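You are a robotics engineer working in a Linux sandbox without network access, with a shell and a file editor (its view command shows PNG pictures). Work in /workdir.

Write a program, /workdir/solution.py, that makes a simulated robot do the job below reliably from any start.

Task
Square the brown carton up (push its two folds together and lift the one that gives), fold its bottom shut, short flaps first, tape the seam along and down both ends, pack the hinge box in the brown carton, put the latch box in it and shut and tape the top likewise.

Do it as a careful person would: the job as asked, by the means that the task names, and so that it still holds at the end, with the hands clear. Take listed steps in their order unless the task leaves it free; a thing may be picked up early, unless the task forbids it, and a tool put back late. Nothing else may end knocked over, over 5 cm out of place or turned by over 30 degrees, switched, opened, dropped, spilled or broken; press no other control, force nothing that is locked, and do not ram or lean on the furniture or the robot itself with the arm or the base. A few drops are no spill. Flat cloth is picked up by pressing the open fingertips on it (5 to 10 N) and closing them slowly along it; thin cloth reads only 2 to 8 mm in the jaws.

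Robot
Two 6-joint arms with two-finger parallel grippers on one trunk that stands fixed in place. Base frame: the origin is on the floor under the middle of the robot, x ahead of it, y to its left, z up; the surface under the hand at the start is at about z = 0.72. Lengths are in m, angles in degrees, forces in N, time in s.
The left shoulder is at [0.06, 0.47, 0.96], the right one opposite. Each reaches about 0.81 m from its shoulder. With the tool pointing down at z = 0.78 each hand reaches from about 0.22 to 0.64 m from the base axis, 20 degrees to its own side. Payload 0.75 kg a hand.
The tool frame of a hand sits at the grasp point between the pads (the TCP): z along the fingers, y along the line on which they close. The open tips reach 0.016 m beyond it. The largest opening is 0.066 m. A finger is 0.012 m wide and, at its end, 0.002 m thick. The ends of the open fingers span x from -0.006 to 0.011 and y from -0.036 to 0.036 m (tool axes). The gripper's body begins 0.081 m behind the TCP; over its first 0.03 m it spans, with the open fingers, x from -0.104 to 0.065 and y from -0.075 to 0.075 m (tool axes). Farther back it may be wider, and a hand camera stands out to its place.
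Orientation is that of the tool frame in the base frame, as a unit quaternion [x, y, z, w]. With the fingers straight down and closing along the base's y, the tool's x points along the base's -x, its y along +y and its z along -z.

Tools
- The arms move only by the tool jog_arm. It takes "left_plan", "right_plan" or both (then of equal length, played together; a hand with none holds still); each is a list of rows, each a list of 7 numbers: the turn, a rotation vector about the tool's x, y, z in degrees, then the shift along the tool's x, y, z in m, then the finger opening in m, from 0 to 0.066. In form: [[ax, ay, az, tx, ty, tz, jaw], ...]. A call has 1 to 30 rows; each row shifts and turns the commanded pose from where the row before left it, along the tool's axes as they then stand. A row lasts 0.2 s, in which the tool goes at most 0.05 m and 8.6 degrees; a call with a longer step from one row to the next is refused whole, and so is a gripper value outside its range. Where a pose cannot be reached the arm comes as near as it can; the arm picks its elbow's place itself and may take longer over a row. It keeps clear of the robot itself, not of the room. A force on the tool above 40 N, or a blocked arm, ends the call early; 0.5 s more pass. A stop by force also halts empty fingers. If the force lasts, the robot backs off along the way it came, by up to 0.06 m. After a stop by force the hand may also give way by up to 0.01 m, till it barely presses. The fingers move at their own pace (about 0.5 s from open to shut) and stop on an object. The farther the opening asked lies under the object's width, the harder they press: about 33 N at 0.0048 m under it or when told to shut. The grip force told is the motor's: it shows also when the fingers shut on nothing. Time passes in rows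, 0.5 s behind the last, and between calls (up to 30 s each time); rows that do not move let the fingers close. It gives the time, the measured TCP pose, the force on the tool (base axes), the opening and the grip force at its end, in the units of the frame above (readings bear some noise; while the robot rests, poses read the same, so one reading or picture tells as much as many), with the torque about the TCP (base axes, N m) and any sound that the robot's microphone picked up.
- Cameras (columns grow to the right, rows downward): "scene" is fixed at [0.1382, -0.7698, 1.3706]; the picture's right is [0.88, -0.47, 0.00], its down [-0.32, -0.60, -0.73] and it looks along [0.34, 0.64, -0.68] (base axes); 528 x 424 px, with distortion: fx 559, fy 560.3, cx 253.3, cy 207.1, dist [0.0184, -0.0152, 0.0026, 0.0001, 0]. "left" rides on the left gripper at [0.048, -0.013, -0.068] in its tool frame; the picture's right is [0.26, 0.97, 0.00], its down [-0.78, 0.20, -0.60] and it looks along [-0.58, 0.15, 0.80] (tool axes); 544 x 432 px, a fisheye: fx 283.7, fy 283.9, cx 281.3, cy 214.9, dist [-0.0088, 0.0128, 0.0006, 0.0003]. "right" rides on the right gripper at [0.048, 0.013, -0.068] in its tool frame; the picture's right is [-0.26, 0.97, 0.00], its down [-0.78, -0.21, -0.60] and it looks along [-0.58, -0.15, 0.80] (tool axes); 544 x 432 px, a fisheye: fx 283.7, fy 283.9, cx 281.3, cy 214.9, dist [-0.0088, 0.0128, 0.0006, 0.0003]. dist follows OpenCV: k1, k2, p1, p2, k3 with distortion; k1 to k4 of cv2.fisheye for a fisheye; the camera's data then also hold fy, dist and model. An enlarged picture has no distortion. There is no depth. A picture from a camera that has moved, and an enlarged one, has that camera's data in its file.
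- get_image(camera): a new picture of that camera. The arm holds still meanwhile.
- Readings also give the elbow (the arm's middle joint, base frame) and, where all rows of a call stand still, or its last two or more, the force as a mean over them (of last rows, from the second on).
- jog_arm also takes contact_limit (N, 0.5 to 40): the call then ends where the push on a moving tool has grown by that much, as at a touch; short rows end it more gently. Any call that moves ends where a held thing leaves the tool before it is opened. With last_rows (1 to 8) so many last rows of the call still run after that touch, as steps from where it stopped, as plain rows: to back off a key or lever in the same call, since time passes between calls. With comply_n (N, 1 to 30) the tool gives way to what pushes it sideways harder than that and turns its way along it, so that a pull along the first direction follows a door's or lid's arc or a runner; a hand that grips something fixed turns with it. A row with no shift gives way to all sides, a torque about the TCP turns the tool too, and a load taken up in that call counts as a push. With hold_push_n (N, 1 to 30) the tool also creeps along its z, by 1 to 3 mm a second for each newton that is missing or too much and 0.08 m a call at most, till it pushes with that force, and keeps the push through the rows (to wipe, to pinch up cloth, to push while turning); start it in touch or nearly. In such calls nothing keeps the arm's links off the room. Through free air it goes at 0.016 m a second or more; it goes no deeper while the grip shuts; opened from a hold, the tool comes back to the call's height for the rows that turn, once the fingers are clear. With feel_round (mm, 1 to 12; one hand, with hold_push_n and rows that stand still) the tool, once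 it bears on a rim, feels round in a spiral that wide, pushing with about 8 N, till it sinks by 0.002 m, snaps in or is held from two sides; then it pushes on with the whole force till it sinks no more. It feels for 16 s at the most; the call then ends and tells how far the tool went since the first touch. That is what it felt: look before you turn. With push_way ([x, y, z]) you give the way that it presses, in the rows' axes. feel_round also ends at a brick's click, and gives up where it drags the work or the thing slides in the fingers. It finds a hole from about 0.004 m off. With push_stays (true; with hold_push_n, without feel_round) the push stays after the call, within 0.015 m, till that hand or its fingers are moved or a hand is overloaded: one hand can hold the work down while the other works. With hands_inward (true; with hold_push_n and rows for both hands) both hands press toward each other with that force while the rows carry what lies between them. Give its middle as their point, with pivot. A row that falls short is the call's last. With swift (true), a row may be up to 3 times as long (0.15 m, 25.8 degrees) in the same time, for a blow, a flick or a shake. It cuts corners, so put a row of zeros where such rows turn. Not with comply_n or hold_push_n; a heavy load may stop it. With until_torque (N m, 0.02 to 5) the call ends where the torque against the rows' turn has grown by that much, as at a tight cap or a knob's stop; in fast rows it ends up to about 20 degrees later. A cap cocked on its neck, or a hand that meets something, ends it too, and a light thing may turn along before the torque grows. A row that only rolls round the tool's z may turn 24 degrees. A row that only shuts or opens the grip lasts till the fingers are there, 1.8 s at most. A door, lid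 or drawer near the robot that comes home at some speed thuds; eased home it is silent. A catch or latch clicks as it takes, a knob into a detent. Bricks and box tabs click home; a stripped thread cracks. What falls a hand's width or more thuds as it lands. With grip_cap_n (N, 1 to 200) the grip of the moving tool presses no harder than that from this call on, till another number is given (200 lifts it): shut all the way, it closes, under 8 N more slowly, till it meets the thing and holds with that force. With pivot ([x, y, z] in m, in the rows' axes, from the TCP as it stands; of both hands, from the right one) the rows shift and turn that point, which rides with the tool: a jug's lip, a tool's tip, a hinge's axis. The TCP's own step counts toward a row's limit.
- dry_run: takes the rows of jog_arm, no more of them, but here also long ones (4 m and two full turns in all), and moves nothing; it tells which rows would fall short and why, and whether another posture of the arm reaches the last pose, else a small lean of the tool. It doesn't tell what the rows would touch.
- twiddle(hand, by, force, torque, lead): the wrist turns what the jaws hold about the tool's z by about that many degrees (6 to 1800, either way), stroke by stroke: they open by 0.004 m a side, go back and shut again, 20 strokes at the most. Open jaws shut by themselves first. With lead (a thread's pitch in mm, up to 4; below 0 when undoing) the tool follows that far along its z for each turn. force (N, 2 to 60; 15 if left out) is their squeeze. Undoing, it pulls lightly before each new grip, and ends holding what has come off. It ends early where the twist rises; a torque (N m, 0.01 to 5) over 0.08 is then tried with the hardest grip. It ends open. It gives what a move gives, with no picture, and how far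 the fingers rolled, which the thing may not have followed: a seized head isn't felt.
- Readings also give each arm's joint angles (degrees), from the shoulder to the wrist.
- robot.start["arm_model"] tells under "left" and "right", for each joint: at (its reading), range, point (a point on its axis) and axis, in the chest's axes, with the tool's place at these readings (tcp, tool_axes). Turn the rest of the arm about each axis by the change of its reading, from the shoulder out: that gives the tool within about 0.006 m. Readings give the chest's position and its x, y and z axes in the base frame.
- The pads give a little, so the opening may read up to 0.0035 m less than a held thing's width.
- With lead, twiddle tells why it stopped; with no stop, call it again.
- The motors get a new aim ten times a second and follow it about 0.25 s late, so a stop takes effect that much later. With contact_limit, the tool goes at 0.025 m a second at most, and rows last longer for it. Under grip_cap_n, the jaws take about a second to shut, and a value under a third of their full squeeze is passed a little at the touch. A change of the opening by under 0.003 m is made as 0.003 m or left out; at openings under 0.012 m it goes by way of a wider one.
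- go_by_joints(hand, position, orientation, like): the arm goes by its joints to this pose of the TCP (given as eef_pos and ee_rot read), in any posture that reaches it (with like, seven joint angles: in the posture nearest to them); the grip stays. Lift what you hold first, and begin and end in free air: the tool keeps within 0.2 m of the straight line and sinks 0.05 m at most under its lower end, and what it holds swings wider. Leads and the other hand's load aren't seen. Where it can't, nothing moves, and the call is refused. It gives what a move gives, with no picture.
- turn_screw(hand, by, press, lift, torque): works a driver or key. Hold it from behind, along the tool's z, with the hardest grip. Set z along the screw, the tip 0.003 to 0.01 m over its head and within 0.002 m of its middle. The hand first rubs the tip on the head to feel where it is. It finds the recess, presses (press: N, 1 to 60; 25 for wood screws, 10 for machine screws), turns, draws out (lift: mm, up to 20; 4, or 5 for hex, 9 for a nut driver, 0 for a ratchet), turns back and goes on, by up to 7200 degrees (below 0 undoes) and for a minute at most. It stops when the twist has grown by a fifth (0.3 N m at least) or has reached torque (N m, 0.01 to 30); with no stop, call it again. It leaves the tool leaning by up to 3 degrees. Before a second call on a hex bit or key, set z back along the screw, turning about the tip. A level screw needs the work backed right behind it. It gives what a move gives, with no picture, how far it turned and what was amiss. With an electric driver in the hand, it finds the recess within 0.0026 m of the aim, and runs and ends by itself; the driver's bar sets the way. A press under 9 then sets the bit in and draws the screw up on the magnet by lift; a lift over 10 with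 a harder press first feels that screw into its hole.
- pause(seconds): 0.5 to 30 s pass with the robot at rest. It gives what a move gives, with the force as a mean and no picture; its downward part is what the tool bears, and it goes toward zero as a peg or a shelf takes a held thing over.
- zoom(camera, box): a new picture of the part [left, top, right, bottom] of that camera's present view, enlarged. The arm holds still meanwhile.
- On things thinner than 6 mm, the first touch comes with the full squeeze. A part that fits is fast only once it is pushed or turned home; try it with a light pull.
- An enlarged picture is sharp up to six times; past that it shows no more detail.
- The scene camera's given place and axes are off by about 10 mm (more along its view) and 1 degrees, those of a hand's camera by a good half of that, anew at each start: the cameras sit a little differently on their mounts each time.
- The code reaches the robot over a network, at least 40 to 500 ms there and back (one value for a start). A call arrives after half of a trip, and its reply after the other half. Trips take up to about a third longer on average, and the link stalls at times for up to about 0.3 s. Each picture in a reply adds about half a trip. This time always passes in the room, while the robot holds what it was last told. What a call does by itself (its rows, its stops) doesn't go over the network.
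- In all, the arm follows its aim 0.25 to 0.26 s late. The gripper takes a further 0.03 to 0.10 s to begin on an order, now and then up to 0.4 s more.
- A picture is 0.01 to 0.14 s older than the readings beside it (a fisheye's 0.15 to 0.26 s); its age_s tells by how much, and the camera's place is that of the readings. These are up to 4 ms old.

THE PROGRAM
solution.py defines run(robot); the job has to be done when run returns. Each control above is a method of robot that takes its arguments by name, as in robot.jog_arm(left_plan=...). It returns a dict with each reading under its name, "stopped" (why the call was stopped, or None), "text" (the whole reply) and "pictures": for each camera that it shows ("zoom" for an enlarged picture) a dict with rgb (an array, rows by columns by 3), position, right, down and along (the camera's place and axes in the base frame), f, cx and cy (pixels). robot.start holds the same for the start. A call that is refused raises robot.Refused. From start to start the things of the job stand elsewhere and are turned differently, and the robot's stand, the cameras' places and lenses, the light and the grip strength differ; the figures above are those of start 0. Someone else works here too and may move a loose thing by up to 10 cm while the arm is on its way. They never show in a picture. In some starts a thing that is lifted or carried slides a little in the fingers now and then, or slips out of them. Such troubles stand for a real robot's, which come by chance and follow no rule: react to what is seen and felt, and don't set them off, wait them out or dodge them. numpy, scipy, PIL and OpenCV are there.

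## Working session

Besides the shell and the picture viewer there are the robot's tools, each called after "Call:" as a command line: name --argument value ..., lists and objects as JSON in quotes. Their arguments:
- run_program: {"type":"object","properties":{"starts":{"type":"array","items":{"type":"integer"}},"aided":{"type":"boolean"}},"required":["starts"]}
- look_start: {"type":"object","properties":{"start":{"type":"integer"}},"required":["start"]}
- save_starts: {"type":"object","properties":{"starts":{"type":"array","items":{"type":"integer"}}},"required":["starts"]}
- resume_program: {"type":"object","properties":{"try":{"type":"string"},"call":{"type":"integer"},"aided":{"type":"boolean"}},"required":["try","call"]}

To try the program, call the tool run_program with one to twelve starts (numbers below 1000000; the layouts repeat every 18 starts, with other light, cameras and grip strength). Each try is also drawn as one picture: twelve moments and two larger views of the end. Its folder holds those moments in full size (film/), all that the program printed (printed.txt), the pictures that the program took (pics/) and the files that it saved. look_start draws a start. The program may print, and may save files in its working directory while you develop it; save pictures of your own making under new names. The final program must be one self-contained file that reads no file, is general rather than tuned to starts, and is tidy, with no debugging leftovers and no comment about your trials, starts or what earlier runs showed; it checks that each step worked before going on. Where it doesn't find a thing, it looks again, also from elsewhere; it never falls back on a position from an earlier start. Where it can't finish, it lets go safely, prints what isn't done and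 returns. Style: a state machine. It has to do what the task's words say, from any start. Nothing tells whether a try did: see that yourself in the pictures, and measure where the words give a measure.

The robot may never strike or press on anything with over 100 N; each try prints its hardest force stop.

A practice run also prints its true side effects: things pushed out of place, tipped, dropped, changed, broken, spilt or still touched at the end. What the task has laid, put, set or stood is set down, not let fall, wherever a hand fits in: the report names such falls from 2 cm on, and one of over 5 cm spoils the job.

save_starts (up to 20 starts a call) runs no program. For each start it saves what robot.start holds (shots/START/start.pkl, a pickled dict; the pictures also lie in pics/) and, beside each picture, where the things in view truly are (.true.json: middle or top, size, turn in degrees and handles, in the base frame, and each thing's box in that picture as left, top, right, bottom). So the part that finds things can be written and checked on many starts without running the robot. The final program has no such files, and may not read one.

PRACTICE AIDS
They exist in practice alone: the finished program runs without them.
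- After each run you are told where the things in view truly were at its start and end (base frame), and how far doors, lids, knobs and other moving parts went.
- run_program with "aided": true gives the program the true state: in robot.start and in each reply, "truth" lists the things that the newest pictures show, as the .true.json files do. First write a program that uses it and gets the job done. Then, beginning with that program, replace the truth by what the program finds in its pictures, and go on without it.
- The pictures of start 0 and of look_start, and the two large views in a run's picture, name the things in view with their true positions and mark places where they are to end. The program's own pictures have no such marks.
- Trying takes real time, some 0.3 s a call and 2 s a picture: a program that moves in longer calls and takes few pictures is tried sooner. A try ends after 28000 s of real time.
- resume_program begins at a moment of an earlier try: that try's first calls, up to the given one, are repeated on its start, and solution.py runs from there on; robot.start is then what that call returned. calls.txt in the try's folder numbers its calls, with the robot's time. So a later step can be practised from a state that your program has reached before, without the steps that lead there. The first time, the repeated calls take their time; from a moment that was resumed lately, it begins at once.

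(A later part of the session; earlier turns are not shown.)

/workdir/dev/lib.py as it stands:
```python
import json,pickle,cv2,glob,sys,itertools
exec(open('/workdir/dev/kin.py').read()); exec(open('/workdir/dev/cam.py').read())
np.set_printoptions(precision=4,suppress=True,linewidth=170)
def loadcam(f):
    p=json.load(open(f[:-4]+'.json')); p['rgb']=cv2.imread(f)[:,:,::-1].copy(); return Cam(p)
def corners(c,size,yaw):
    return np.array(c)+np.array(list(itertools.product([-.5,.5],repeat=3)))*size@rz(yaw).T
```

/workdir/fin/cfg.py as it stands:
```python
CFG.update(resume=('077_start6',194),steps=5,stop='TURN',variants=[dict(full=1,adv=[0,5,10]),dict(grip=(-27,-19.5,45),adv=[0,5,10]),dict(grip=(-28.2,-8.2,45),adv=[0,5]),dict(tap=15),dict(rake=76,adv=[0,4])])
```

```bash
cd /workdir/fin; cat m9*.py; cat dev0.py dev1.py x6.py
```

```text
# ---------------------------------------------------------------- the job

class State(Enum):
    """The steps of the job. Each looks first: it goes on if its aim is reached, else it acts and is entered again."""
    CALIBRATE = 'finding the flat carton'
    PARK_BOXES = 'making room'
    FETCH_FLAT = 'drawing the flat carton near'
    READY_GUN = 'laying the tape gun ready'
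    RECALIBRATE = 'measuring the flat carton'
    SQUARE = 'squaring the carton up'
    STAND_UP = 'standing the carton up'
    SPREAD = 'opening the long flaps'
    PACK = 'packing the boxes'
    FOLD_SHORTS = 'folding the short flaps'
    FOLD_LONGS = 'folding the long flaps'
    TAPE = 'taping the seam'
    TURN_OVER = 'turning the carton over'
    RETURN_GUN = 'putting the tape gun back'
    FINISHED = 'finished'


LOOKOUTS = {'left': list(itertools.product((0.42, 0.3, 0.54), (0.14, 0.02, 0.27, -0.09, 0.39))),
            'right': list(itertools.product((0.43, 0.31, 0.55), (-0.52, -0.38, -0.66)))}
FOLD_GAPS = (0.0125, 0.014, 0.0115)  # openings of the right jaws for squaring, taken in turn
MOST_VISITS = 8


class Job:
    def __init__(self, robot):
        self.arms = Arms(robot)
        self.calibration = Calibration({hand: self.arms[hand].mount for hand in SIDE})
        self.state, self.end = State.CALIBRATE, 'bottom'
        self.visits = Counter()
        self.carton, self.guesses, self.views = None, [], []
        self.spots, self.gun_home = {}, None
        self.packed, self.in_hand = [], None

    # ------------------------------------------------------------ looking

    def rest(self, *hands):
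        self.arms.swing({hand: [REST] for hand in hands or SIDE})

    def view(self, hand, target, way=(0.15, 0, -1), distance=0.36):
        self.arms.swing({hand: [viewpoint(hand, self.arms[hand].mount, target, way, distance)]}, jaw={hand: OPEN}, hold=2)
        return self.arms.picture(hand)

    def find(self, thing):
        """Looks for a thing where it should be, then farther and farther off."""
        first = self.spots.get(thing, LOOKOUTS[thing.hand][0])
        for spot in sorted({first, *LOOKOUTS[thing.hand]}, key=lambda spot: math.dist(spot, first)):
            found = locate(thing, self.view(thing.hand, (*spot, TABLE + 0.02)))
            if found:
                self.spots[thing] = found.place[:2]
                return found
        raise StepFailed(f'the {thing.name} is not to be seen')

    def note_flat(self, place):
        self.carton, self.guesses = Carton(tuple(place), ON_SIDE, FLAT), []

    def tour(self, poses):
        """Looks at the flat carton from all sides, and so learns the errors of the arms."""
        self.rest()
        views = []
        for hand in SIDE:
            for q in poses[hand]:
                self.arms.swing({hand: [np.array(q, float)]}, jaw={hand: OPEN}, hold=2)
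                views.append(self.arms.picture(hand))
            self.rest(hand)
        self.note_flat(self.calibration.add(views))
        for hand in SIDE:
            self.arms[hand].set_errors(*self.calibration.errors(hand, self.calibration.values))

    def look(self):
        """Finds out how the carton stands, unless that is known. Returns the frame of its mouth."""
        aims = list(self.guesses)
        for _ in range(4):
            if not aims:
                break
            aim = aims.pop(0)
            target, heading = (*aim.place[:2], TABLE + aim.height), aim.place[2]
            self.arms.swing(each(lambda side: [viewpoint(HAND_AT[side], self.arms[HAND_AT[side]].mount, target,
                                                         rz(heading) @ [-0.6 * side, -0.1, -0.8], 0.38)]), jaw=BOTH_OPEN, hold=2)
            self.views = [self.arms.picture(hand) for hand in SIDE]
            found = locate_carton(self.views, self.guesses)
            if found and near(found.place, aim.place, 0.05, 25):
                self.carton, self.guesses, aims = found, [], []
            elif found:
                self.guesses.insert(0, found)
                aims.insert(0, found)
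        if self.guesses:
            raise StepFailed('the carton is not to be seen as it should stand')
        return self.carton.mouth

    def expect(self, **changes):
        """Notes what the next action should make of the carton."""
        self.guesses = [replace(self.carton, **changes), self.carton]

    # ------------------------------------------------------------ bringing things to their places

    def bring_to(self, place, distance=0.025, angle=10):
        """Returns the frame of the carton's mouth, once the carton stands at that place."""
        for _ in range(3):
            mouth = self.look()
            if near(self.carton.place, place, distance, angle):
                return mouth
            self.expect(place=place)
            shove(self.arms, mouth, place)
        raise StepFailed('the carton does not come to its place')

    def park(self, box):
        others = [self.spots[other] for other in BOXES if other != box and other not in self.packed]
        free = [place for place in BOX_PLACES if all(math.dist(place[:2], other) > 0.125 for other in others)]
        grip, bed, put = carrying(box, [on_table(place) for place in free])
        park_box(self.arms, box, grip, put)
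        self.spots[box] = tuple(bed[:2, 3])

    def take_gun(self, gun, grip):
        load = take(self.arms, gun, grip)
        self.gun_home = self.gun_home or load.thing.place

    def gun_at(self, place, distance, angle):
        """Returns the gun if it lies at that place, and slides it there if not."""
        gun = self.find(GUN)
        if gun.tipped:
            raise StepFailed('the tape gun lies upside down')
        if near(gun.place, place, distance, angle):
            return gun
        grip, end = sliding(gun, place)
        self.take_gun(gun, grip)
        slide_gun(self.arms, end)
        self.spots[GUN] = end.place[:2]
        return None

    # ------------------------------------------------------------ the states

    def calibrate(self):
        self.tour(WIDE_TOUR)
        return State.PARK_BOXES

    def park_boxes(self):
        astray = [box for box in map(self.find, BOXES) if not parked(box)]
        if astray:
            self.park(max(astray, key=lambda box: box.place[1]))
            return State.PARK_BOXES
        self.rest('left')
        return State.FETCH_FLAT

    def fetch_flat(self):
        view = self.view('right', (*self.carton.place[:2], TABLE), (0.3, 0.5, -1), 0.4)
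        self.note_flat(locate_flat(view, self.carton.place))
        start = self.carton.place
        if near(start, FLAT_PLACE, 0.015, 5):
            self.rest()
            return State.READY_GUN
        turn = np.clip(wrap(FLAT_PLACE[2] - start[2]), -40, 40)
        paths, end = dragging(start, (*FLAT_PLACE[:2], start[2] + turn))
        drag_flat(self.arms, start, paths)
        self.note_flat(end)
        self.rest('left')
        return State.FETCH_FLAT

    def ready_gun(self):
        return State.RECALIBRATE if self.gun_at(GUN_PLACE, 0.02, 8) else State.READY_GUN

    def recalibrate(self):
        if len(self.calibration.rounds) < 2:
            self.tour(CLOSE_TOUR)
        return State.SQUARE

    def square(self):
        self.look()
        carton = self.carton
        if carton.shear > 76:
            return State.STAND_UP
        if carton.shear < 8 and not near(carton.place, FLAT_PLACE, 0.025, 8):
            return State.FETCH_FLAT
        self.guesses = [carton.sheared(shear) for shear in (SQUARE, FLAT, 65, 40, 18)]
        hands = Squaring(self.arms, carton, FOLD_GAPS[(self.visits[self.state, self.end] - 1) % len(FOLD_GAPS)])
        hands.bend(hands.pry() if carton.shear < 8 else hands.join(carton.shear))
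        return State.SQUARE

    def stand_up(self):
        self.look()
        if self.carton.height == ON_FLAPS:
            return State.SPREAD
        start = self.carton.place
        self.expect(place=FOLD_PLACE, height=ON_FLAPS)
        turn_over(self.arms, start, FOLD_PLACE, (-90, 0), (-0.017, 0), (-ON_FLAPS, ON_FLAPS))
        return State.STAND_UP

    def spread(self):
        mouth = self.bring_to(FOLD_PLACE)
        bend, enough = (50, -15) if self.end == 'bottom' else (72, -32)
        if max(self.carton.longs) < enough:
            return State.FOLD_SHORTS if self.end == 'bottom' else State.PACK
        self.expect(longs=(24 - bend, 24 - bend))
        spread_longs(self.arms, mouth, bend)
        return State.SPREAD

    def pack(self):
        mouth = self.bring_to(FOLD_PLACE)
        self.rest('right')
        if self.in_hand and shows_inside(self.view('left', mouth[:3, 3], (0, -0.1, -1), 0.3), mouth, self.in_hand):
            self.packed.append(self.in_hand)
            self.in_hand = None
        if len(self.packed) == len(BOXES):
            return State.FOLD_SHORTS
        box = self.find(BOXES[len(self.packed)])
        if parked(box):
            self.in_hand = box
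            self.expect()
            pack_box(self.arms, box, raised(on_table(self.carton.place), CARD), sum(other.height for other in self.packed))
        else:
            if math.dist(box.place[:2], self.carton.place[:2]) < 0.25:
                self.bring_to(TAPE_PLACE)
            self.park(self.find(box))
        return State.PACK

    def fold_shorts(self):
        mouth = self.bring_to(FOLD_PLACE)
        if min(self.carton.shorts) > 72:
            return State.FOLD_LONGS
        self.expect(shorts=(86, 86))
        fold_shorts(self.arms, mouth)
        return State.FOLD_SHORTS

    def fold_longs(self):
        mouth = self.bring_to(FOLD_PLACE)
        angles = self.carton.longs
        if min(angles) > 38:
            return State.TAPE
        self.expect(longs=(53, 53))
        fold_longs(self.arms, mouth, angles)
        return State.FOLD_LONGS

    def tape(self):
        mouth = self.bring_to(TAPE_PLACE, 0.015, 5)
        if self.carton.shut and min(tape_tints(self.views, mouth)) > 0.15:
            return State.TURN_OVER if self.end == 'bottom' else State.RETURN_GUN
        if not self.carton.shut and min(self.carton.longs) < 30:
            return State.FOLD_LONGS
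        self.rest('right')
        gun = self.gun_at(GUN_PLACE, 0.03, 12)
        if gun:
            self.take_gun(gun, TAPING_GRIP)
            self.expect(shut=True)
            run_tape(self.arms, mouth)
            put_back(self.arms, 'right')
        self.rest('right')
        return State.TAPE

    def turn_over(self):
        self.look()
        if self.carton.height == ON_BOTTOM:
            self.end = 'top'
            return State.SPREAD
        if self.carton.height == ON_FLAPS:
            self.bring_to(FOLD_PLACE)
        start, tilt = self.carton.place, 0 if self.carton.height == ON_FLAPS else -90
        self.guesses = [Carton(FOLD_PLACE, ON_BOTTOM), self.carton, Carton(FOLD_PLACE, ON_SIDE, shut=True)]
        turn_over(self.arms, start, FOLD_PLACE, (tilt, -180), (0, -0.0145), (-ON_FLAPS, ON_BOTTOM + CARD / 2))
        return State.TURN_OVER

    def return_gun(self):
        self.rest()
        if self.gun_home and not self.gun_at(self.gun_home, 0.015, 8):
            return State.RETURN_GUN
        self.rest()
        return State.FINISHED

    # ------------------------------------------------------------ running

    def recover(self):
        """Ends any push, draws the hands clear and puts back what they hold."""
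        arms = self.arms
        arms.pause(1)
        for arm in arms.arm.values():
            arm.contact, arm.load = TIP, None if arm.empty else arm.load
        arms.move(push=NO_PUSH)
        for hand in SIDE:
            draw_clear(arms, hand)
            if arms[hand].load:
                put_back(arms, hand)
        self.rest()
        if self.carton and not self.guesses:
            self.expect()

    def give_up(self):
        print(f'Not done: {self.state.value} (at work on the {self.end}) and the steps after it.')
        return State.FINISHED if self.state == State.RETURN_GUN else State.RETURN_GUN

    def attempt(self, action, what):
        """Says whether an action went through. Whatever goes wrong, the job must get the chance to let go safely."""
        try:
            self.state = action() or self.state
        except Exception as failure:
            print(f'While {what}: {failure}.')
            return False
        return True

    def step(self):
        self.visits[self.state, self.end] += 1
        tired = self.visits[self.state, self.end] > MOST_VISITS
        if not self.attempt(self.give_up if tired else getattr(self, self.state.name.lower()), self.state.value):
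            if not any(self.attempt(self.recover, 'drawing the hands clear') for _ in range(3)):
                self.give_up()
                self.state = State.FINISHED


def run(robot):
    job = Job(robot)
    while job.state != State.FINISHED:
        job.step()
import pickle,time
np.set_printoptions(precision=4, suppress=True, linewidth=170)
_f=open('log.txt','a')
def log(*a): _f.write(' '.join(map(str,a))+'\n'); _f.flush()
class D: n=0; truth={}; seen=set(); views=[]; last=None; tag=''
_call=Arms.call
def call(self,control,**kw):
    r=_call(self,control,**kw); D.n+=1; D.last=r; D.seen=set()
    for t in r.get('truth') or []: D.truth[t['name']]=t; D.seen.add(t['name'])
    for l in r['text'].split('\n'):
        if l.startswith(('heard','right hand','left hand')) and 'rip' not in l: log('  h',D.n,l[:140])
    return r
Arms.call=call
_pic=Arms.picture
def picture(self,hand):
    v=_pic(self,hand); pickle.dump((dict(vars(v)),D.tag,{k:D.truth[k] for k in D.seen}),open('view_%03d.pkl'%D.n,'wb')); return v
Arms.picture=picture
def miss(a,h): return (a[h].pose[:3,3]-a[h].aim[:3,3])*1000
# development wrapper: logging, resume, truth comparison
import os,traceback
CFG=dict(resume=None,override=False,stop=None)
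exec(open('/workdir/fin/cfg.py').read())
ROWS=CFG.get('rows',30)
def true_carton(old):
    t=D.truth; P=[];Q=[]; A2,B2=LONG+CARD/2,SHORT+CARD/2
    def add(n,k,p):
        if n in D.fresh and k in t[n]: P.append(p); Q.append(t[n][k])
    add('brown carton','centre',[0,-B2,0])
    for w,p in (('left',[A2,0]),('right',[-A2,0]),('back',[0,B2]),('front',[0,-B2])):
        add('brown carton %s wall'%w,'centre',p+[0]); h=SHORT_HINGE if w in('left','right') else LONG_HINGE
        add('brown carton %s top flap'%w,'pivot',p+[h]); add('brown carton %s bottom flap'%w,'pivot',p+[-h])
    if len(P)<4: return None
    P=np.array(P,float);Q=apply(D.G,Q); R=Rotation.align_vectors(Q-Q.mean(0),P-P.mean(0))[0].as_matrix(); c=Q.mean(0)-R@P.mean(0)
    flipx=R[:2,0]@[cos(old.place[2]),sin(old.place[2])]<0; x=-R[:,0] if flipx else R[:,0]; head=np.degrees(np.arctan2(x[1],x[0]))
    e='top' if R[2,2]>0 else 'bottom'; g=lambda w: t.get('brown carton %s %s flap'%(w,e),{}).get('now',np.nan)
    sh=(g('right'),g('left')) if flipx else (g('left'),g('right')); lo=(g('back'),g('front')) if np.cross(UP,x)@R[:,1]>0 else (g('front'),g('back'))
    hs=(ON_SIDE,) if abs(R[2,2])<0.5 else (ON_FLAPS,ON_BOTTOM); h=min(hs,key=lambda h:abs(c[2]-TABLE-h))
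    D.R=R; D.c=c; D.ctilt=(round(c[2]-TABLE-h,4),R[2].round(2))
    return Carton((c[0],c[1],head),h,t['brown carton left wall']['now'],sh,lo,min(lo)>88)
def fmt(c): return 'x %.4f y %.4f h %.1f z %.3f sh %.1f S %.0f %.0f L %.0f %.0f'%(*c.place,c.height,c.shear,*c.shorts,*c.longs)
_lc=locate_carton; _fc=fit_carton
def fit_carton(*a):
    r=_fc(*a); D.q.append(round(r[0],2)); return r
def locate_carton(views,guesses):
    D.fresh=D.seen|D.before; expected=guesses[0]; tr=true_carton(expected) if D.truth else None; D.q=[]
    pickle.dump((vars(expected),tr and vars(tr)),open('look_%03d.pkl'%D.n,'wb'))
    if CFG['override'] and tr: log(D.n,'  true',fmt(tr),*D.ctilt); return tr
    c=_lc(views,guesses); o=''
    if c and tr:
        d=c.values-tr.values; d[3]=abs(c.shear-90)-abs(tr.shear-90)
        if c.shut: d[4:]=0
        o='err %.1f %.1f h %.1f sh %.0f F %.0f %.0f %.0f %.0f'%(*d[:2]*1e3,*d[2:])
        if abs(d[:2]).max()>0.003 or abs(d[2])>2 or abs(d[3:]).max()>8 or c.height!=tr.height or c.shut!=tr.shut or abs(D.ctilt[0])>0.002: o+=' !! %s'%(D.ctilt,)
    log(D.n,'  carton',fmt(c) if c else '!! None '+(fmt(tr)+str(D.ctilt) if tr else ''),'q',*D.q,o); return c
_tt=tape_tints
def tape_tints(*a):
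    r=_tt(*a); log('    tints',np.round(r,2)); return r
def print(*a):
    import sys
    if sys.exc_info()[0] not in (None,StepFailed): log(traceback.format_exc()[-900:])
    log('  !!',D.n,*a); __builtins__['print'](*a) if isinstance(__builtins__,dict) else __builtins__.print(*a)
_call3=Arms.call; D.pos={}; D.rel={}
def call3(self,control,**kw):
    r=_call3(self,control,**kw)
    for n in ('hinge box','latch box','red tape gun','brown carton'):
        if n in D.seen:
            t=D.truth[n]; c=np.array(t['centre']); h='right' if 'gun' in n else 'left'; a=self[h]
            rel=apply(inverse(a.pose)@D.G,c)
            if n!='brown carton' and a.jaw==0 and abs(a.gap-{'h':0.0475,'l':0.0445,'r':0.0235}[n[0]])<(0.006 if h=='right' else 0.0014) and np.linalg.norm(rel)<0.1:
                o=D.rel.get(n)
                if o is None or D.n>o[1]+3 or np.abs(rel-o[0]).max()>0.004: log(D.n,'  held',n,(rel*1e3).round().astype(int),'tilt',t['tilt'],'gap %.4f'%a.gap); o=D.rel[n]=[rel,0]
                o[1]=D.n
            elif n!='brown carton' and n in D.pos and np.linalg.norm(c-D.pos[n])>0.008: log(D.n,'  now',n,D.pos[n],'->',c,'yaw',t['yaw'],'tilt',t['tilt'])
            D.pos[n]=c
    if CFG.get('trace') and D.tag.startswith(CFG['trace']) and control=='jog_arm':
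        T=D.truth; c=T['brown carton']; log(D.n,'tr',c['centre'],c['yaw'],c['tilt'],'sh',T['brown carton left wall']['now'],*['%s %s F%s'%(h[0],(apply(self[h].pose,TIP)*1e3).round().astype(int),np.round(r[h+'_wrist_force']).astype(int)) for h in SIDE])
    return r
Arms.call=call3
_pic2=Arms.picture
def picture2(self,hand):
    D.before=D.lastpic; v=_pic2(self,hand); D.lastpic=set(D.seen); return v
Arms.picture=picture2; D.lastpic=set(); D.G=pose()
NAMES={'hinge box':'hinge box','latch box':'latch box','tape gun':'red tape gun'}
def true_place(name):
    t=D.truth[name]; T=D.G@on_table([*t['centre'][:2],t['yaw']]); return np.array([T[0,3],T[1,3],np.degrees(np.arctan2(T[1,0],T[0,0]))])
def errs(p,full=False):
    n=NAMES[p.name]
    if n not in D.seen: return 'unseen'
    t=true_place(n); e=np.r_[(np.array(p.place)-t)[:2]*1e3,wrap(p.place[2]-t[2],360 if p==GUN else 180)]
    bad=abs(e[:2]).max()>5 or abs(e[2])>4 or D.truth[n]['tilt']>5
    return 'err %.1f %.1f %.1f'%tuple(e)+(' !! true %s z %.3f tilt %s tipped %s'%(t.round(3),D.truth[n]['centre'][2],D.truth[n]['tilt'],p.tipped) if bad else '')
def tru(thing):
    n=NAMES[thing.name]; return 'true %s z %.3f tilt %s'%(true_place(n).round(3),D.truth[n]['centre'][2],D.truth[n]['tilt']) if n in D.seen else 'unseen'
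_loc=locate
def locate(thing,view):
    p=_loc(thing,view); log(D.n,'  locate',thing.name,*((np.round(p.place,3),errs(p)) if p else ('None',tru(thing)))); return p
_set=settled
def settled(*a):
    r=_set(*a); D.sq='%.2f %.2f'%r[1:]; return r
_la=locate_again
def locate_again(thing,view,reach):
    try: p=_la(thing,view,reach)
    except StepFailed: log(D.n,'   again FAILED',D.sq,np.round(thing.place,3),tru(thing)); raise
    log(D.n,'   again',D.sq,errs(p)); return p
_lh=locate_held
def locate_held(thing,view,grip):
    g=_lh(thing,view,grip); d=inverse(g)@grip; n=NAMES[thing.name]
    log(D.n,'   in hand: centre',(inverse(g)[:3,3]*1e3).round(1),'turn %.1f'%turn_of(d[:3,:3])[1],'true centre',(apply(inverse(view.tool)@D.G,np.array(D.truth[n]['centre']))*1e3).round(1) if n in D.seen else ''); return g
_si=shows_inside
def shows_inside(view,mouth,box):
    P=apply(mouth,[(x,y,-0.02) for x in np.arange(-0.104,0.105,0.002) for y in np.arange(-0.07,0.071,0.002)]); P=P[view.shows(P)]
    log(D.n,'  inside',box.name,*['%s %.1f'%(c,lookup(layer(view,'pure '+c),view.pixels(P)).sum()*0.04) for c in ('blue','yellow')],'of %.0f'%(len(P)*0.04),*[(apply(inverse(mouth)@D.G,np.array(D.truth[b.name]['centre']))*1e3).round() for b in BOXES if b.name in D.seen])
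    return _si(view,mouth,box)
_conf=check_flat
def check_flat(view,place):
    log(D.n,'  check flat',agreement(view,flat_faces(place),'card',9)); _conf(view,place)
def flat_true():
    c=D.truth['brown carton']; return np.r_[apply(pose(c['centre'],rz(c['yaw'])),[0.075,0,0])[:2],c['yaw']+180]
_tour=Job.tour
def tour(self,poses):
    _tour(self,poses); o=''
    if D.truth: D.G=on_table(self.carton.place)@inverse(on_table(flat_true())); o=((self.carton.place-flat_true())*[1e3,1e3,1]).round(1)
    log(D.n,'  flat',np.array(self.carton.place),o)
Job.tour=tour
_move=Arms.move
def move(self,paths=None,jaw=None,push=None,**kw):
    import inspect
    try: _move(self,paths,jaw,push,**kw)
    finally:
        fr=[f for f in inspect.stack(0)[1:5] if f.function not in ('swing','settle','move','sweep_flaps','roll','withdraw')][0]
        hs=[h for h in SIDE if h in (paths or {}) or h in (jaw or {}) or h in (push or {})]
        _m.write('%d %s:%d '%(D.n,fr.function,fr.lineno)+' | '.join('%s tip %s miss %s F %s gap %.4f'%(h[0],apply(self[h].pose,TIP).round(4),((apply(self[h].pose,self[h].contact)-apply(self[h].aim,self[h].contact))*1e3).round(1),np.round(D.last.get(h+'_wrist_force',0)),self[h].gap) for h in hs)+'\n'); _m.flush()
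Arms.move=move; _m=open('moves.txt','a')
_step=Job.step
def step(self):
    r=self.arms.robot; self.arms.robot=None; P=D.states.setdefault(D.n,pickle.dumps((plain(self),D.G,D.truth))); self.arms.robot=r
    pickle.dump(D.states,open('states.pkl','wb')); D.tag=self.state.name+'/'+self.end
    log('[%d]'%D.n,D.tag,'t=%s'%(D.last or {}).get('clock',''))
    D.steps=getattr(D,'steps',0)+1
    if CFG['stop'] and D.tag.startswith(CFG['stop']) or D.steps>CFG.get('steps',999): self.state=State.FINISHED; return
    _step(self)
Job.step=step; D.states={}
def plain(o):
    if isinstance(o,State): return ('@',type(o).__name__,o.name)
    if type(o).__name__ in ('Job','Arms','Arm','Calibration','View','Match','Outline','Carton','Box','Gun','Load'):
        return ('#',type(o).__name__,{k:plain(v) for k,v in vars(o).items() if k!='layers'})
    if isinstance(o,dict): return ('{',type(o).__name__,[(plain(k),plain(v)) for k,v in o.items()])
    if isinstance(o,(list,tuple)): return ('[',type(o).__name__,[plain(v) for v in o])
    return o
def rich(o):
    if not isinstance(o,tuple): return o
    k,n,v=o
    if k=='@': return State[v]
    if k=='#':
        c=globals()[n]; x=c.__new__(c); vars(x).update({a:rich(b) for a,b in v.items()})
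        if n=='View': x.layers={}
        return x
    if k=='{': d={rich(a):rich(b) for a,b in v}; return Counter(d) if n=='Counter' else d
    return (tuple if n=='tuple' else list)(rich(a) for a in v)
_init=Job.__init__
def init(self,robot):
    if not CFG['resume']: return _init(self,robot)
    run_,n=CFG['resume']; S=pickle.load(open(f'/workdir/runs/{run_}/states.pkl','rb')); D.states={k:v for k,v in S.items() if k<=n}
    try: _init(self,type('R',(),{'start':pickle.load(open('/workdir/shots/0/start.pkl','rb'))}))
    except Exception: traceback.print_exc()
    p,D.G,D.truth=pickle.loads(S[n]); vars(self).update(vars(rich(p))); self.arms.robot=robot; D.n=n
Job.__init__=init
_run=run
def run(robot):
    try: _run(robot)
    except Exception: log(traceback.format_exc()); print(traceback.format_exc()[-300:])

_lf=locate_flat
def locate_flat(view,expected):
    p=_lf(view,expected); o=''
    if D.truth: T=D.G@on_table(flat_true()); o='err %.1f %.1f %.1f'%(*((p[:2]-T[:2,3])*1e3),wrap(p[2]-np.degrees(np.arctan2(T[1,0],T[0,0]))))
    log(D.n,'  flat',np.round(p,3),'expected',np.round(expected,3),o); return p

_pry=Squaring.pry
def pry(self):
    try: return _pry(self)
    finally: log(D.n,'  pry radius %.4f'%np.linalg.norm(self.tip('right')-self.crease),'shear',D.truth and D.truth['brown carton left wall']['now'])
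Squaring.pry=pry
_mv=Arms.move
def mv(self,paths=None,jaw=None,push=None,**kw):
    _mv(self,paths,jaw,push,**kw)
    a=self['right']
    if not getattr(D,'quiet',1) and a.load and a.contact is not TIP and 'right' in (paths or {}):
        D.fresh=set(D.truth); c=true_carton(Carton(TAPE_PLACE,ON_FLAPS)); M=inverse(pose(D.c,D.R if D.R[2,2]>0 else D.R@rx(180)))
        M=inverse(c.mouth); t=D.truth['red tape gun']; C=apply(M@D.G,t['centre']); H=apply(M@D.G,t['handles'][0])
        G=M@a.pose@inverse(a.load.grip); d=G[:3,:3]@[-0.0937,-0.017,0]; R=Rotation.align_vectors([unit(H-C)],[unit(d)])[0].as_matrix()@G[:3,:3]
        k=inverse(D.mouth); f=lambda p:(p*1e3).round().astype(int)
        log(D.n,'roller true',f(C+R@ROLLER),'own',f(apply(k@a.pose,a.contact)),'aim',f(apply(k@a.aim,a.contact)),'carton',f(apply(k,c.mouth[:3,3])),D.ctilt[1],'F',(k[:3,:3]@D.last['right_wrist_force']).round(),'gap %.1f'%(a.gap*1e3),'red tape gun' in D.seen)
Arms.move=mv
_rt=run_tape
def run_tape(arms,mouth): D.mouth=mouth; _rt(arms,mouth)
```

```bash
cd /workdir/fin; cat m7*.py m6*.py; grep -n "def shows_inside" -A22 m5*.py; grep -n "def tape_tints" -A25 m5*.py
```

```text
# ---------------------------------------------------------------- how the hands stand to the things
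# The carton's seam runs from the right hand (side -1) to the left (side +1). Its mouth lies between the short hinges.

ROLLER, ROLLER_RADIUS = (0.1415, -0.0505, 0), 0.012
TAPING_GRIP = at([-0.027, -0.017, -0.014], ry(-45) @ DOWN @ rz(180))  # a grip is the hand's pose in the thing's frame
HOVER = 0.12


def leaning(side, lean, roll=0):
    """The axes of a hand that reaches over the carton from its own side."""
    return ry(side * lean) @ rz(90 - 90 * side) @ DOWN @ rz(roll)


def touching(point, normal, axes):
    """The pose in which the edge of the shut fingertips touches a face at that point."""
    return at(point + np.abs(np.asarray(normal) @ axes) @ [0.0085, 0.002, 0] * np.asarray(normal), axes)


def on_flat(side, along, lean=15):
    """Open fingertips on the flat carton, which slopes down to its left fold."""
    top = np.interp(along, [LONG - SHORT, LONG + SHORT], [0.0122, 0.007])
    return touching([along, 0, top], UP, leaning(side, lean, 180))


def dragging(start, end):
    """Paths that draw the flat carton to a place, and where it gets to. Only the two hands together can turn it."""
    choices = [(end, {'left': on_flat(1, 0.1, lean), 'right': on_flat(-1, -0.1)}) for lean in (15, 30)]
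    choices += [((*end[:2], start[2]), {'right': on_flat(-1, along)}) for along in (-0.02, -0.1)]
    for place, holds in choices:
        frames = [blend(on_table(start), on_table(place), share) for share in np.linspace(0, 1, 9)]
        paths = {hand: [frame @ hold for frame in frames] for hand, hold in holds.items()}
        if all(easy_path(hand, [raised(path[0], HOVER), *path, raised(path[-1], HOVER)]) for hand, path in paths.items()):
            return paths, place
    raise StepFailed('the flat carton is out of reach')


def on_flap(hinge, axes, angle, radius, gap, face=1):
    """The pose of a hand on a flap's outer (1) or inner (-1) face, and the way in which it pushes."""
    flap = hinge @ pose(axes=ry(-angle))
    normal = face * flap[:3, 0]
    return touching(apply(flap, [face * (CARD / 2 + gap), 0, radius]), normal, axes), -normal


def long_hinge(side, past_middle):
    return pose([-side * past_middle, -side * (SHORT + CARD / 2), LONG_HINGE - SHORT_HINGE], rz(-90 * side))


def folding_short(side, angle, gap=0.0, radius=0.056):
    lean = np.interp(angle, [0, 90, 120, 143], [40, 32, 24, 17])
    return on_flap(pose([side * (LONG + CARD / 2), 0, 0], rz(90 - 90 * side)), leaning(side, lean), angle, radius, gap)


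def folding_long(side, angle, gap=0.0, radius=None):
    radius = radius or np.interp(angle, [0, 90], [0.062, 0.05])
    return on_flap(long_hinge(side, 0.003), rx(side * np.interp(angle, [-10, 30], [0, 8])) @ leaning(side, 36, 14), angle, radius, gap)


def spreading_long(side, angle):
    return on_flap(long_hinge(side, 0.008), leaning(side, 30, -12), angle, 0.055, 0.0, -1)


def shoving(side, gap=0.0):
    return at([side * (END + gap + 0.002), 0, -0.022], leaning(side, 26, 90 * side))


def turning(side, tilt, axis, ends, gap=0.0):
    """Holding the carton by its end walls, tilted about an axis (y, z) and just touching the table with its lowest edge.

    The right hand's open tips turn it, the left hand's shut ones are its pivot. ends are the heights of its two ends.
    """
    edges = np.array([(0, y, z) for y in (-SHORT - CARD, SHORT + CARD) for z in ends]) @ rx(tilt).T
    point = rx(tilt) @ [side * (END + gap), *axis] - UP * edges[:, 2].min()
    if side > 0:
        return touching(point, [1, 0, 0], leaning(1, 42, 90))
    return touching(point, [-1, 0, 0], rx(tilt + 12) @ ry(14 * cos(tilt + 12)) @ pointing([1, 0, 0], [0, -1, 0]))


def rolling(x, z, rake):
    """The pose of the gun with its roller there in the plane of the seam, raked forward by that angle."""
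    return at([x, 0.004, z], ry(rake) @ pointing([0, 1, 0], [-1, 0, 0]), ROLLER)


def straddling(x, z):
    """Open fingertips that hold both long flaps down."""
    return touching([x, 0, z], UP, leaning(1, 42))


def beside_seam(z):
    """Shut fingertips that hold the carton from the far side, out of the gun's way."""
    return at([0.04, -0.056, z + 0.0056], rx(41) @ ry(18) @ rz(-90) @ DOWN)


def way_to(thing, grip):
    """The hand's poses on its way to a thing: for a look, for a look from close by, and on into the grip."""
    if thing == GUN:
        return [thing.frame() @ shifted(grip, by) for by in ([-0.02, 0, 0.16], [-0.02, 0, 0.065], [-0.012, 0, 0.012], 0)]
    return [thing.frame() @ backed(grip, by) for by in (HOVER, 0.045, 0.012, 0)]


def sliding(gun, place):
    """A grip for sliding the gun to a place, and where it gets to with that one grip."""
    turn = wrap(place[2] - gun.place[2])
    for most, flip in itertools.product((90, 45), (0, 180)):
        end = replace(gun, place=(*place[:2], gun.place[2] + np.clip(turn, -most, most)))
        grip = at([-0.0475, -0.017, -0.012], DOWN @ rz(flip))
        if easy_path('right', way_to(gun, grip) + way_to(end, grip)[::-1]):
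            return grip, end
    raise StepFailed('the tape gun is out of reach')


def carrying(box, beds, tilts=(0, 14, -14, 28, -28, 36, -36), along=0.0):
    """A grip for a box, the handiest of some frames to set it down on, and the left hand's pose for that.

    Where the box is hard to reach, the hand comes at it askew, and it turns in line as the jaws shut.
    """
    def grip_with(axes):
        return at([along, 0, box.height / 2 - 0.017], axes @ DOWN)

    choices = []
    for tilt in tilts:
        puts = [(bed, raised(bed, box.height / 2) @ grip_with(ry(-tilt))) for bed in beds]
        puts = [(bed, put, easy_joints('left', put)) for bed, put in puts]
        for yaw, lean, flip in itertools.product((0, 10, -10, 20, -20), (0, 10, -10, 18, -18), (0, 180)):
            grip = pose(axes=rz(flip)) @ grip_with(rz(yaw) @ rx(lean) @ ry(-tilt))
            hover, *_, taking = way_to(box, grip)
            first = easy_joints('left', taking, 0.588)
            if first is not None and easy_joints('left', hover, 0.588) is not None:
                reach = max(np.linalg.norm(stretch('left', taking)) - 0.55, 0)
                cost = abs(yaw) + 2 * abs(lean) + 0.4 * abs(tilt) + 400 * reach + 0.03 * np.abs(first - REST).sum()
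                choices += [(cost + 0.03 * np.abs(first - last).sum() + 40 * apart(taking, put)[0], grip, bed, put)
                            for bed, put, last in puts if last is not None]
    if not choices:
        raise StepFailed(f'the {box.name} is out of reach')
    return min(choices, key=lambda choice: choice[0])[1:]


# ---------------------------------------------------------------- where the hands go to look

REST = np.array([13.0, -8, 111, 0, 77, 13])
# Joint angles that differ widely and all show the middle of the table, so that each joint's offset shows by itself.
WIDE_TOUR = {'left': [(25, 45, 50, 40, 105, -30), (30, -25, 150, 95, 45, -25), (15, 35, 85, 75, 90, 90),
                      (75, 10, 95, -15, 30, 145), (75, 15, 120, -100, 35, -5)],
             'right': [(80, 40, 70, -40, 110, -15), (80, 35, 55, -20, 105, 95), (15, 20, 80, 20, 70, 150),
                       (15, -30, 145, 65, 40, 50), (0, 25, 85, 35, 100, -15)]}
CLOSE_TOUR = {'left': [(45, 40, 60, 0, 85, -40), (0, 15, 110, 65, 95, -65), (40, 40, 45, -5, 100, -140),
                       (70, 10, 125, -85, 30, -10), (80, 40, 65, -30, 60, 70), (45, -20, 140, 100, 20, 85),
                       (-5, 25, 100, 70, 85, 50)],
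              'right': [(10, -15, 145, 70, 65, -90), (-5, -40, 135, 40, 60, -95), (35, 40, 50, -5, 105, -125),
                        (70, 0, 140, -105, 40, -90), (75, 10, 115, -35, 50, 55), (60, 45, 45, 10, 90, 120),
                        (20, 40, 80, 65, 95, 70)]}
HAND_CORNERS = np.array([(x, y, z) for xs, ys, z in (((-0.006, 0.011), (-0.036, 0.036), 0.016),
                                                     ((-0.03, 0.02), (-0.075, 0.075), -0.081),
                                                     ((-0.104, 0.065), (-0.03, 0.03), -0.075),
                                                     ((-0.104, 0.035), (-0.03, 0.03), -0.13),
                                                     ((-0.04, 0.04), (-0.04, 0.04), -0.22)) for x in xs for y in ys])
STAND_FRONT, STAND_TOP = 0.168, 0.83  # the plate that carries the arms


def easy_joints(hand, target, longest=0.57):
    """Joint angles for a pose that is well within the arm's range and clear of its stand, or None."""
    if np.linalg.norm(stretch(hand, target)) > longest:
        return None
    q, corners = joints(hand, target), apply(target, HAND_CORNERS)
    in_range = (np.minimum(q - LIMITS[:, 0], LIMITS[:, 1] - q) > [12, 5, 12, 12, 12, 12]).all() and q[4] > 18
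    clear = ((corners[:, 0] > STAND_FRONT + 0.012) | (corners[:, 2] > STAND_TOP + 0.025)).all()
    return q if in_range and clear else None


def easy_path(hand, path):
    """Whether the arm passes through all these poses in one posture."""
    angles = [easy_joints(hand, target, 0.58) for target in path]
    return all(q is not None for q in angles) and (np.abs(np.diff(angles, axis=0)) < 120).all()


def viewpoint(hand, mount, target, way, distance):
    """Joint angles at which the camera sees the target about that way, in the part of the picture above the fingers."""
    outward = unit((np.asarray(target) - shoulder(hand)) * [1, 1, 0])
    for slant in (0, 0.2, -0.2, 0.4, -0.4, 0.7):
        sight = unit(unit(way) + slant * outward)
        tools = [pose(target - sight * distance, pointing(sight, [0.6, 0.8, 0.01]) @ rz(roll) @ rx(-19)) @ inverse(mount)
                 for roll in range(0, 360, 10)]
        choices = [q for q in (easy_joints(hand, tool) for tool in tools) if q is not None]
        if choices:
            return min(choices, key=lambda q: np.linalg.norm(q - REST))
    raise StepFailed(f'the {hand} camera cannot be brought to a viewpoint')


182:def shows_inside(view, mouth, box):
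183-    """Whether a box's colour shows over some square centimetres within the mouth of the carton."""
184-    points = apply(mouth, [(x, y, -0.02) for x in np.arange(-0.104, 0.105, 0.002) for y in np.arange(-0.07, 0.071, 0.002)])
185-    return lookup(layer(view, f'pure {box.colour}'), view.pixels(points[view.shows(points)])).sum() * 0.002 ** 2 > 2e-4
186-
187-
188-def locate_flat(view, expected):
189-    score, place = rough_flat(view)
190-    if score < 0.35:
191-        raise StepFailed('the flat carton is not in view')
192-    place[2] = expected[2] + wrap(place[2] - expected[2], 180)
193-    return refine(flat_faces, place, [0.02, 0.02, 10], [view], 'bright', (8, 5, 3))
194-
195-
196-def check_flat(view, place):
197-    on_edge, in_view = agreement(view, flat_faces(place), 'card', 9)
198-    if on_edge <= 0.5 * in_view:
199-        raise StepFailed('the flat carton is not where it was')
200-
201-
202-def sharpness(view, edges, blocks):
203-    """For each edge point in view, from 0 to 1: how much the picture changes across it, with card on its inner side."""
204-    edges = edges[view.shows(edges.points(blocks))]
254:def tape_tints(views, mouth):
255-    """By how much the seam, and the left and right ends below it, are yellower than the card beside them."""
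256-    def band(view, x, z):
257-        points = apply(mouth, [(x, y, z) for y in (-0.007, 0.007, -0.045, 0.045)])
258-        pixels, shown = view.pixels(points), view.shows(points)
259-        tints = lookup(layer(view, 'reddish'), pixels) - lookup(layer(view, 'bluish'), pixels)
260-        return tints[:2].min() - tints[2:][shown[2:]].min() if shown[:2].all() and shown[2:].any() else -1
261-
262-    seam = min(max(band(view, x, 0.005) for view in views) for x in np.linspace(-0.095, 0.095, 9))
263-    return seam, *(min(band(view, side * END, z) for z in (-0.012, -0.028)) for view, side in zip(views, SIDE.values()))
264-
265-
266-# ---------------------------------------------------------------- finding the arms' offsets
267-
268-def flat_faces(values):
269-    """The faces of the flat carton that look up; its cut edges are too dark to count."""
270-    return [(frame @ pose([0, np.sign(frame[2, 1]) * half[1], 0]), (half[0], 1e-5, half[2])) for frame, half in flat(values)]
271-
272-
273-def slot_darkness(views, place):
274-    """The slots between the flaps lie off the middle, and so tell the flat carton's two ends apart."""
275-    along = np.array([(LONG - SHORT, side * y, 0.0115) for side in (1, -1) for y in np.arange(0.055, 0.115, 0.01)])
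276-    points = apply(on_table(place), along[:, None] + np.arange(-0.008, 0.0081, 0.002)[:, None] * [1, 0, 0])
277-    dips = [np.ptp(lookup(layer(view, 'bright'), view.pixels(points[view.shows(points[:, 4])])), axis=1) for view in views]
278-    return np.concatenate(dips).sum()
279-
```

```bash
cd /workdir/fin; grep -n "inside" ../runs/077_start4/log.txt | head; grep -n "def layer" -A32 m5*.py; ls ../runs/077_start4/view_5[6-9]* ; cat V.py Z.py
```

```text
145:567   inside hinge box blue 2.6 yellow 0.0 of 294 [ -0.  -5. -72.] [ 273. -183.  -72.]
152:594   inside latch box blue 0.0 yellow 0.8 of 295 [ -0.  -5. -72.] [ -0.  -5. -41.]
172:637   inside latch box blue 0.0 yellow 0.6 of 294 [  0.  -5. -72.] [  0.  -5. -41.]
192:680   inside latch box blue 0.0 yellow 0.6 of 296 [ -0.  -5. -72.] [ -0.  -5. -41.]
212:723   inside latch box blue 0.0 yellow 0.6 of 294 [ -0.  -5. -72.] [ -0.  -5. -41.]
232:766   inside latch box blue 0.0 yellow 0.5 of 295 [ -0.  -5. -72.] [ -0.  -5. -41.]
252:809   inside latch box blue 0.0 yellow 0.8 of 295 [ -0.  -5. -72.] [ -0.  -5. -41.]
7:def layer(view, colour):
8-    """How much each pixel has of a colour, from 0 to 1. Grey things, the table above all, set the white balance."""
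9-    if not view.layers:
10-        rgb = cv2.GaussianBlur(view.rgb.astype(np.float32), (0, 0), 0.7)
11-        grey = rgb[(rgb.min(2) > 35) & (rgb.max(2) < 220) & (rgb.min(2) > 0.72 * rgb.max(2))]
12-        r, g, b = np.moveaxis(rgb * (np.median(grey[:, 1:2] / grey, 0) if len(grey) else 1), 2, 0)
13-
14-        def over(one, other):
15-            return (one - other) / (one + other + 30)
16-
17-        def filled(tint):
18-            return cv2.morphologyEx(tint, cv2.MORPH_CLOSE, cv2.getStructuringElement(cv2.MORPH_ELLIPSE, (7, 7)))
19-
20-        card, blue, white = ramp(over(r, b), 0.06, 0.16), ramp(over(b, r), 0.1, 0.22), ramp(rgb.max(2), 175, 215)
21-        by_blue = cv2.dilate(blue, np.ones((31, 31)))
22-        view.layers = {'bright': (rgb[..., 0] + rgb[..., 1]) / 300,
23-                       'reddish': np.log(r + 25),
24-                       'bluish': np.log(b + 25),
25-                       'card': card,
26-                       'lit card': np.maximum(card, white),
27-                       'yellow': filled(np.maximum(card, white * (1 - by_blue))),
28-                       'blue': filled(np.maximum(blue, white * by_blue)),
29-                       'red': filled(ramp(over(r, g), 0.08, 0.2) * ramp(over(g, b), 0.13, 0.07)),
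30-                       'pure yellow': ramp(over(g, b) - over(r, g), 0.13, 0.2),
31-                       'pure blue': blue}
32-    return view.layers[colour]
33-
34-
35-def lookup(image, pixels, order=1):
36-    return map_coordinates(image, [pixels[..., 1], pixels[..., 0]], order=order, prefilter=False)
37-
38-
39-@dataclass
../runs/077_start4/view_563.pkl
../runs/077_start4/view_564.pkl
../runs/077_start4/view_567.pkl
../runs/077_start4/view_569.pkl
../runs/077_start4/view_571.pkl
../runs/077_start4/view_574.pkl
../runs/077_start4/view_590.pkl
../runs/077_start4/view_591.pkl
../runs/077_start4/view_594.pkl
../runs/077_start4/view_596.pkl
../runs/077_start4/view_598.pkl
from lib import *
ims=[]; cols=int(sys.argv[1])
for a in sys.argv[2:]:
    if 'start' in a: vs={int(v.name):v for v in load(a)}; continue
    v=vs[int(a)]; im=v.rgb[:,:,::-1].copy(); cv2.putText(im,v.name+' '+v.hand+' '+v.tag,(60,20),0,0.6,(0,255,255),1); ims.append(im)
mont(ims,'/tmp/a.png',cols,min(544,1600//cols))
from lib import *
# Z.py run view... : crops round the carton
vs={int(v.name):v for v in load(sys.argv[1])}; ims=[]
for a in sys.argv[2:]:
    v=vs[int(a)]; im=cv2.resize(v.rgb[0:260,130:420,::-1],None,fx=2.7,fy=2.7,interpolation=cv2.INTER_CUBIC); cv2.putText(im,v.name+' '+v.hand,(20,20),0,0.6,(0,255,255),1); ims.append(im)
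mont(ims,'/tmp/a.png',2,780)
```

```bash
cd /workdir/fin; python3 V.py 2 077_start4 567 594
```

```text
(no output)
```

View /tmp/a.png

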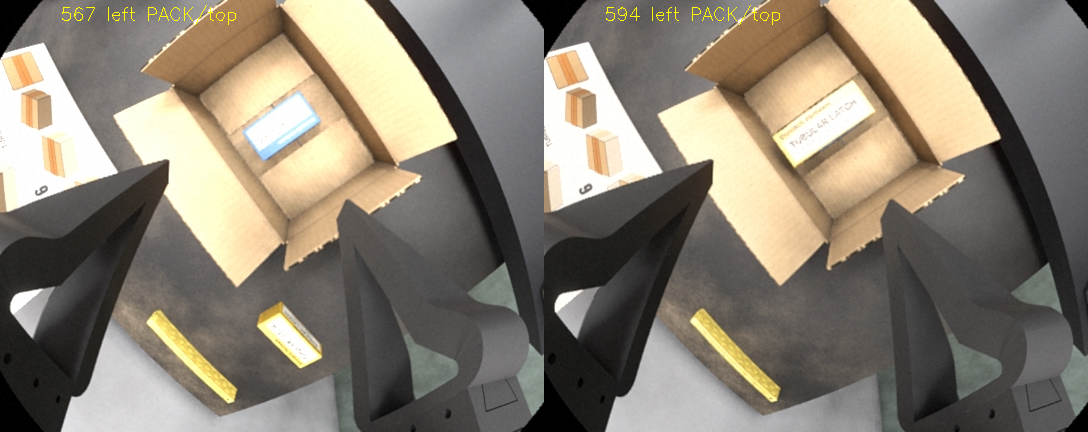

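```bash
cd /workdir/runs; grep -H "inside" */log.txt | awk '{print $1,$3,$4,$6,$7,$8,$9}' | grep -v 077_start4 | head -30; cat ../fin/lib.py; grep -n "^class Thing" -A75 ../fin/m4*.py | head -120
```

```text
import pickle,sys,glob,json,time
for _m in sorted(glob.glob('/workdir/fin/m[0-9]_*.py')): exec(compile(open(_m).read(),_m,'exec'))
np.set_printoptions(precision=4,suppress=True,linewidth=170)
sys.path.insert(0,'/workdir'); from mont import mont
class Fake:
    class Refused(Exception): pass
    def __init__(s,n): s.start=pickle.load(open(f'/workdir/shots/{n}/start.pkl','rb'))
def startview(n,h):
    a=Arms(Fake(n)); return View(h,a.robot.start['pictures'][h],a[h].reading,a[h].pose,a[h].mount,a[h].gap)
def load(run,tag=None):
    out=[]
    for f in sorted(glob.glob(f'/workdir/runs/{run}/view_*.pkl')):
        d,t,tr=pickle.load(open(f,'rb')); v=View.__new__(View); vars(v).update(d); v.tag=t; v.truth=tr; v.name=f[-7:-4]; v.layers={}
        if tag is None or t in tag: out.append(v)
    return out
def truths(vs):
    t={}
    for v in vs: t.update(v.truth)
    return t

def flat_true(t):
    c=t['brown carton']; return np.r_[apply(pose(c['centre'],rz(c['yaw'])),[0.075,0,0])[:2],c['yaw']+180]
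def loadcal(run,tag=None):
    vs=load(run,tag); m,x,G=pickle.load(open(f'/workdir/runs/{run}/cal.pkl','rb')); c=Calibration(m); c.correct(vs,x); return vs,G
def mine(G,t):
    T=G@on_table([*t['centre'][:2],t['yaw']]); return np.array([T[0,3],T[1,3],np.degrees(np.arctan2(T[1,0],T[0,0]))])
def draw(v,blocks,col=(0,255,0),im=None,crop=None,s=3):
    if im is None: im=cv2.resize(v.rgb[:,:,::-1],None,fx=s,fy=s,interpolation=cv2.INTER_CUBIC)
    o=outline(blocks,v.pose[:3,3],0.004); P=o.points(blocks); U=(v.pixels(P)+0.5)*s-0.5
    for u in U[v.shows(P)]: cv2.circle(im,tuple(map(int,u.round())),1,col,-1)
    if crop:
        c=np.clip((U.min(0)+U.max(0))/2,crop*s,np.array([544,432])*s-crop*s).astype(int); im=im[c[1]-crop*s:c[1]+crop*s,c[0]-crop*s:c[0]+crop*s]
    return im
def mk(d):
    d=dict(d); d.pop('seen',0); d.setdefault('shut',min(d['longs'])>88); return Carton(**d)
def looks(run):
    vs={int(v.name):v for v in load(run)}; out=[]
    for f in sorted(glob.glob(f'/workdir/runs/{run}/look_*.pkl')):
        n=int(f[-7:-4]); e,t=pickle.load(open(f,'rb'))
        if n in vs and n-1 in vs: out.append((n,[vs[n-1],vs[n]],mk(e),t and mk(t)))
    return out
def fmt(c): return 'x %.4f y %.4f h %.1f z %.3f sh %.1f S %.0f %.0f L %.0f %.0f'%(*c.place,c.height,c.shear,*c.shorts,*c.longs)
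73:class Thing:
74-    """A loose thing, and how it lies on the table. Things of the same name are equal."""
75-    name: str
76-    colour: str = field(compare=False)
77-    size: tuple = field(default=None, compare=False)
78-    place: tuple = field(default=None, compare=False)
79-    tipped: bool = field(default=False, compare=False)
80-
81-    def frame(self, place=None):
82-        return raised(on_table(self.place if place is None else place), self.height / 2)
83-
84-    def shape(self, place=None):
85-        return self.parts(self.frame(place))
86-
87-
88-class Box(Thing):
89-    """x runs along it. Tipped, it lies on a narrow side."""
90-    hand, opening, weight, middle = 'left', OPEN, 0, (0, 0, 0)
91-
92-    @property
93-    def width(self):
94-        return self.size[2 if self.tipped else 1]
95-
96-    @property
97-    def height(self):
98-        return self.size[1 if self.tipped else 2]
99-
100-    def parts(self, frame):
101-        return [(frame, np.array([self.size[0], self.width, self.height]) / 2)]
102-
103-
104-class Gun(Thing):
105-    """x runs from the handle to the roller. Tipped, it lies on its roll with the side plate up."""
106-    hand, opening, weight, middle = 'right', 0.06, 4.5, (0.02, 0, 0)
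107-    width, height = 0.022, 0.058
108-
109-    def parts(self, frame):
110-        """What shows red: the hub of the roll, or the part of it beside the plate, and the handle."""
111-        if self.tipped:
112-            return [(frame @ pose([0.0355, -0.033, 0.02]), (0.02, 0.009, 1e-4)),
113-                    (frame @ pose([-0.0885, 0.017, 0.003]), (0.063, 0.0105, 0.014))]
114-        hub = [(frame @ pose([0.0355, 0.009, 0.0255], rz(angle)), (0.036, 0.0072, 1e-4)) for angle in np.arange(8) * 22.5]
115-        return hub + [(frame @ pose([-0.0885, -0.017, 0.001]), (0.063, 0.0105, 0.014))]
116-
117-
118-HINGE_BOX, LATCH_BOX = BOXES = Box('hinge box', 'blue', (0.09, 0.048, 0.028)), Box('latch box', 'yellow', (0.115, 0.045, 0.034))
119-GUN = Gun('tape gun', 'red')
120-
121-
122-def solids_of(blocks):
123-    result = np.empty((len(blocks), 6, 4))
124-    for planes, (frame, half) in zip(result, blocks):
125-        planes[:, :3] = np.vstack([frame[:3, :3].T, -frame[:3, :3].T])
126-        planes[:, 3] = planes[:, :3] @ frame[:3, 3] + np.tile(half, 2)
127-    return result
128-
129-
130-@dataclass
131-class Outline:
132-    """Points on the edges of a shape, each fixed to one of its blocks."""
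133-    block: np.ndarray
134-    local: np.ndarray
135-    outward: np.ndarray
136-
137-    def __getitem__(self, chosen):
138-        return Outline(self.block[chosen], self.local[chosen], self.outward[chosen])
139-
140-    def points(self, blocks):
141-        frames = np.array([frame for frame, _ in blocks])[self.block]
142-        return np.einsum('nij,nj->ni', frames[:, :3, :3], self.local) + frames[:, :3, 3]
143-
144-
145-def rims(blocks, eye, spacing=0.007):
146-    """The outlines of the blocks, each taken by itself."""
147-    owner, local, outward = [], [], []
148-    for index, (frame, half) in enumerate(blocks):
```

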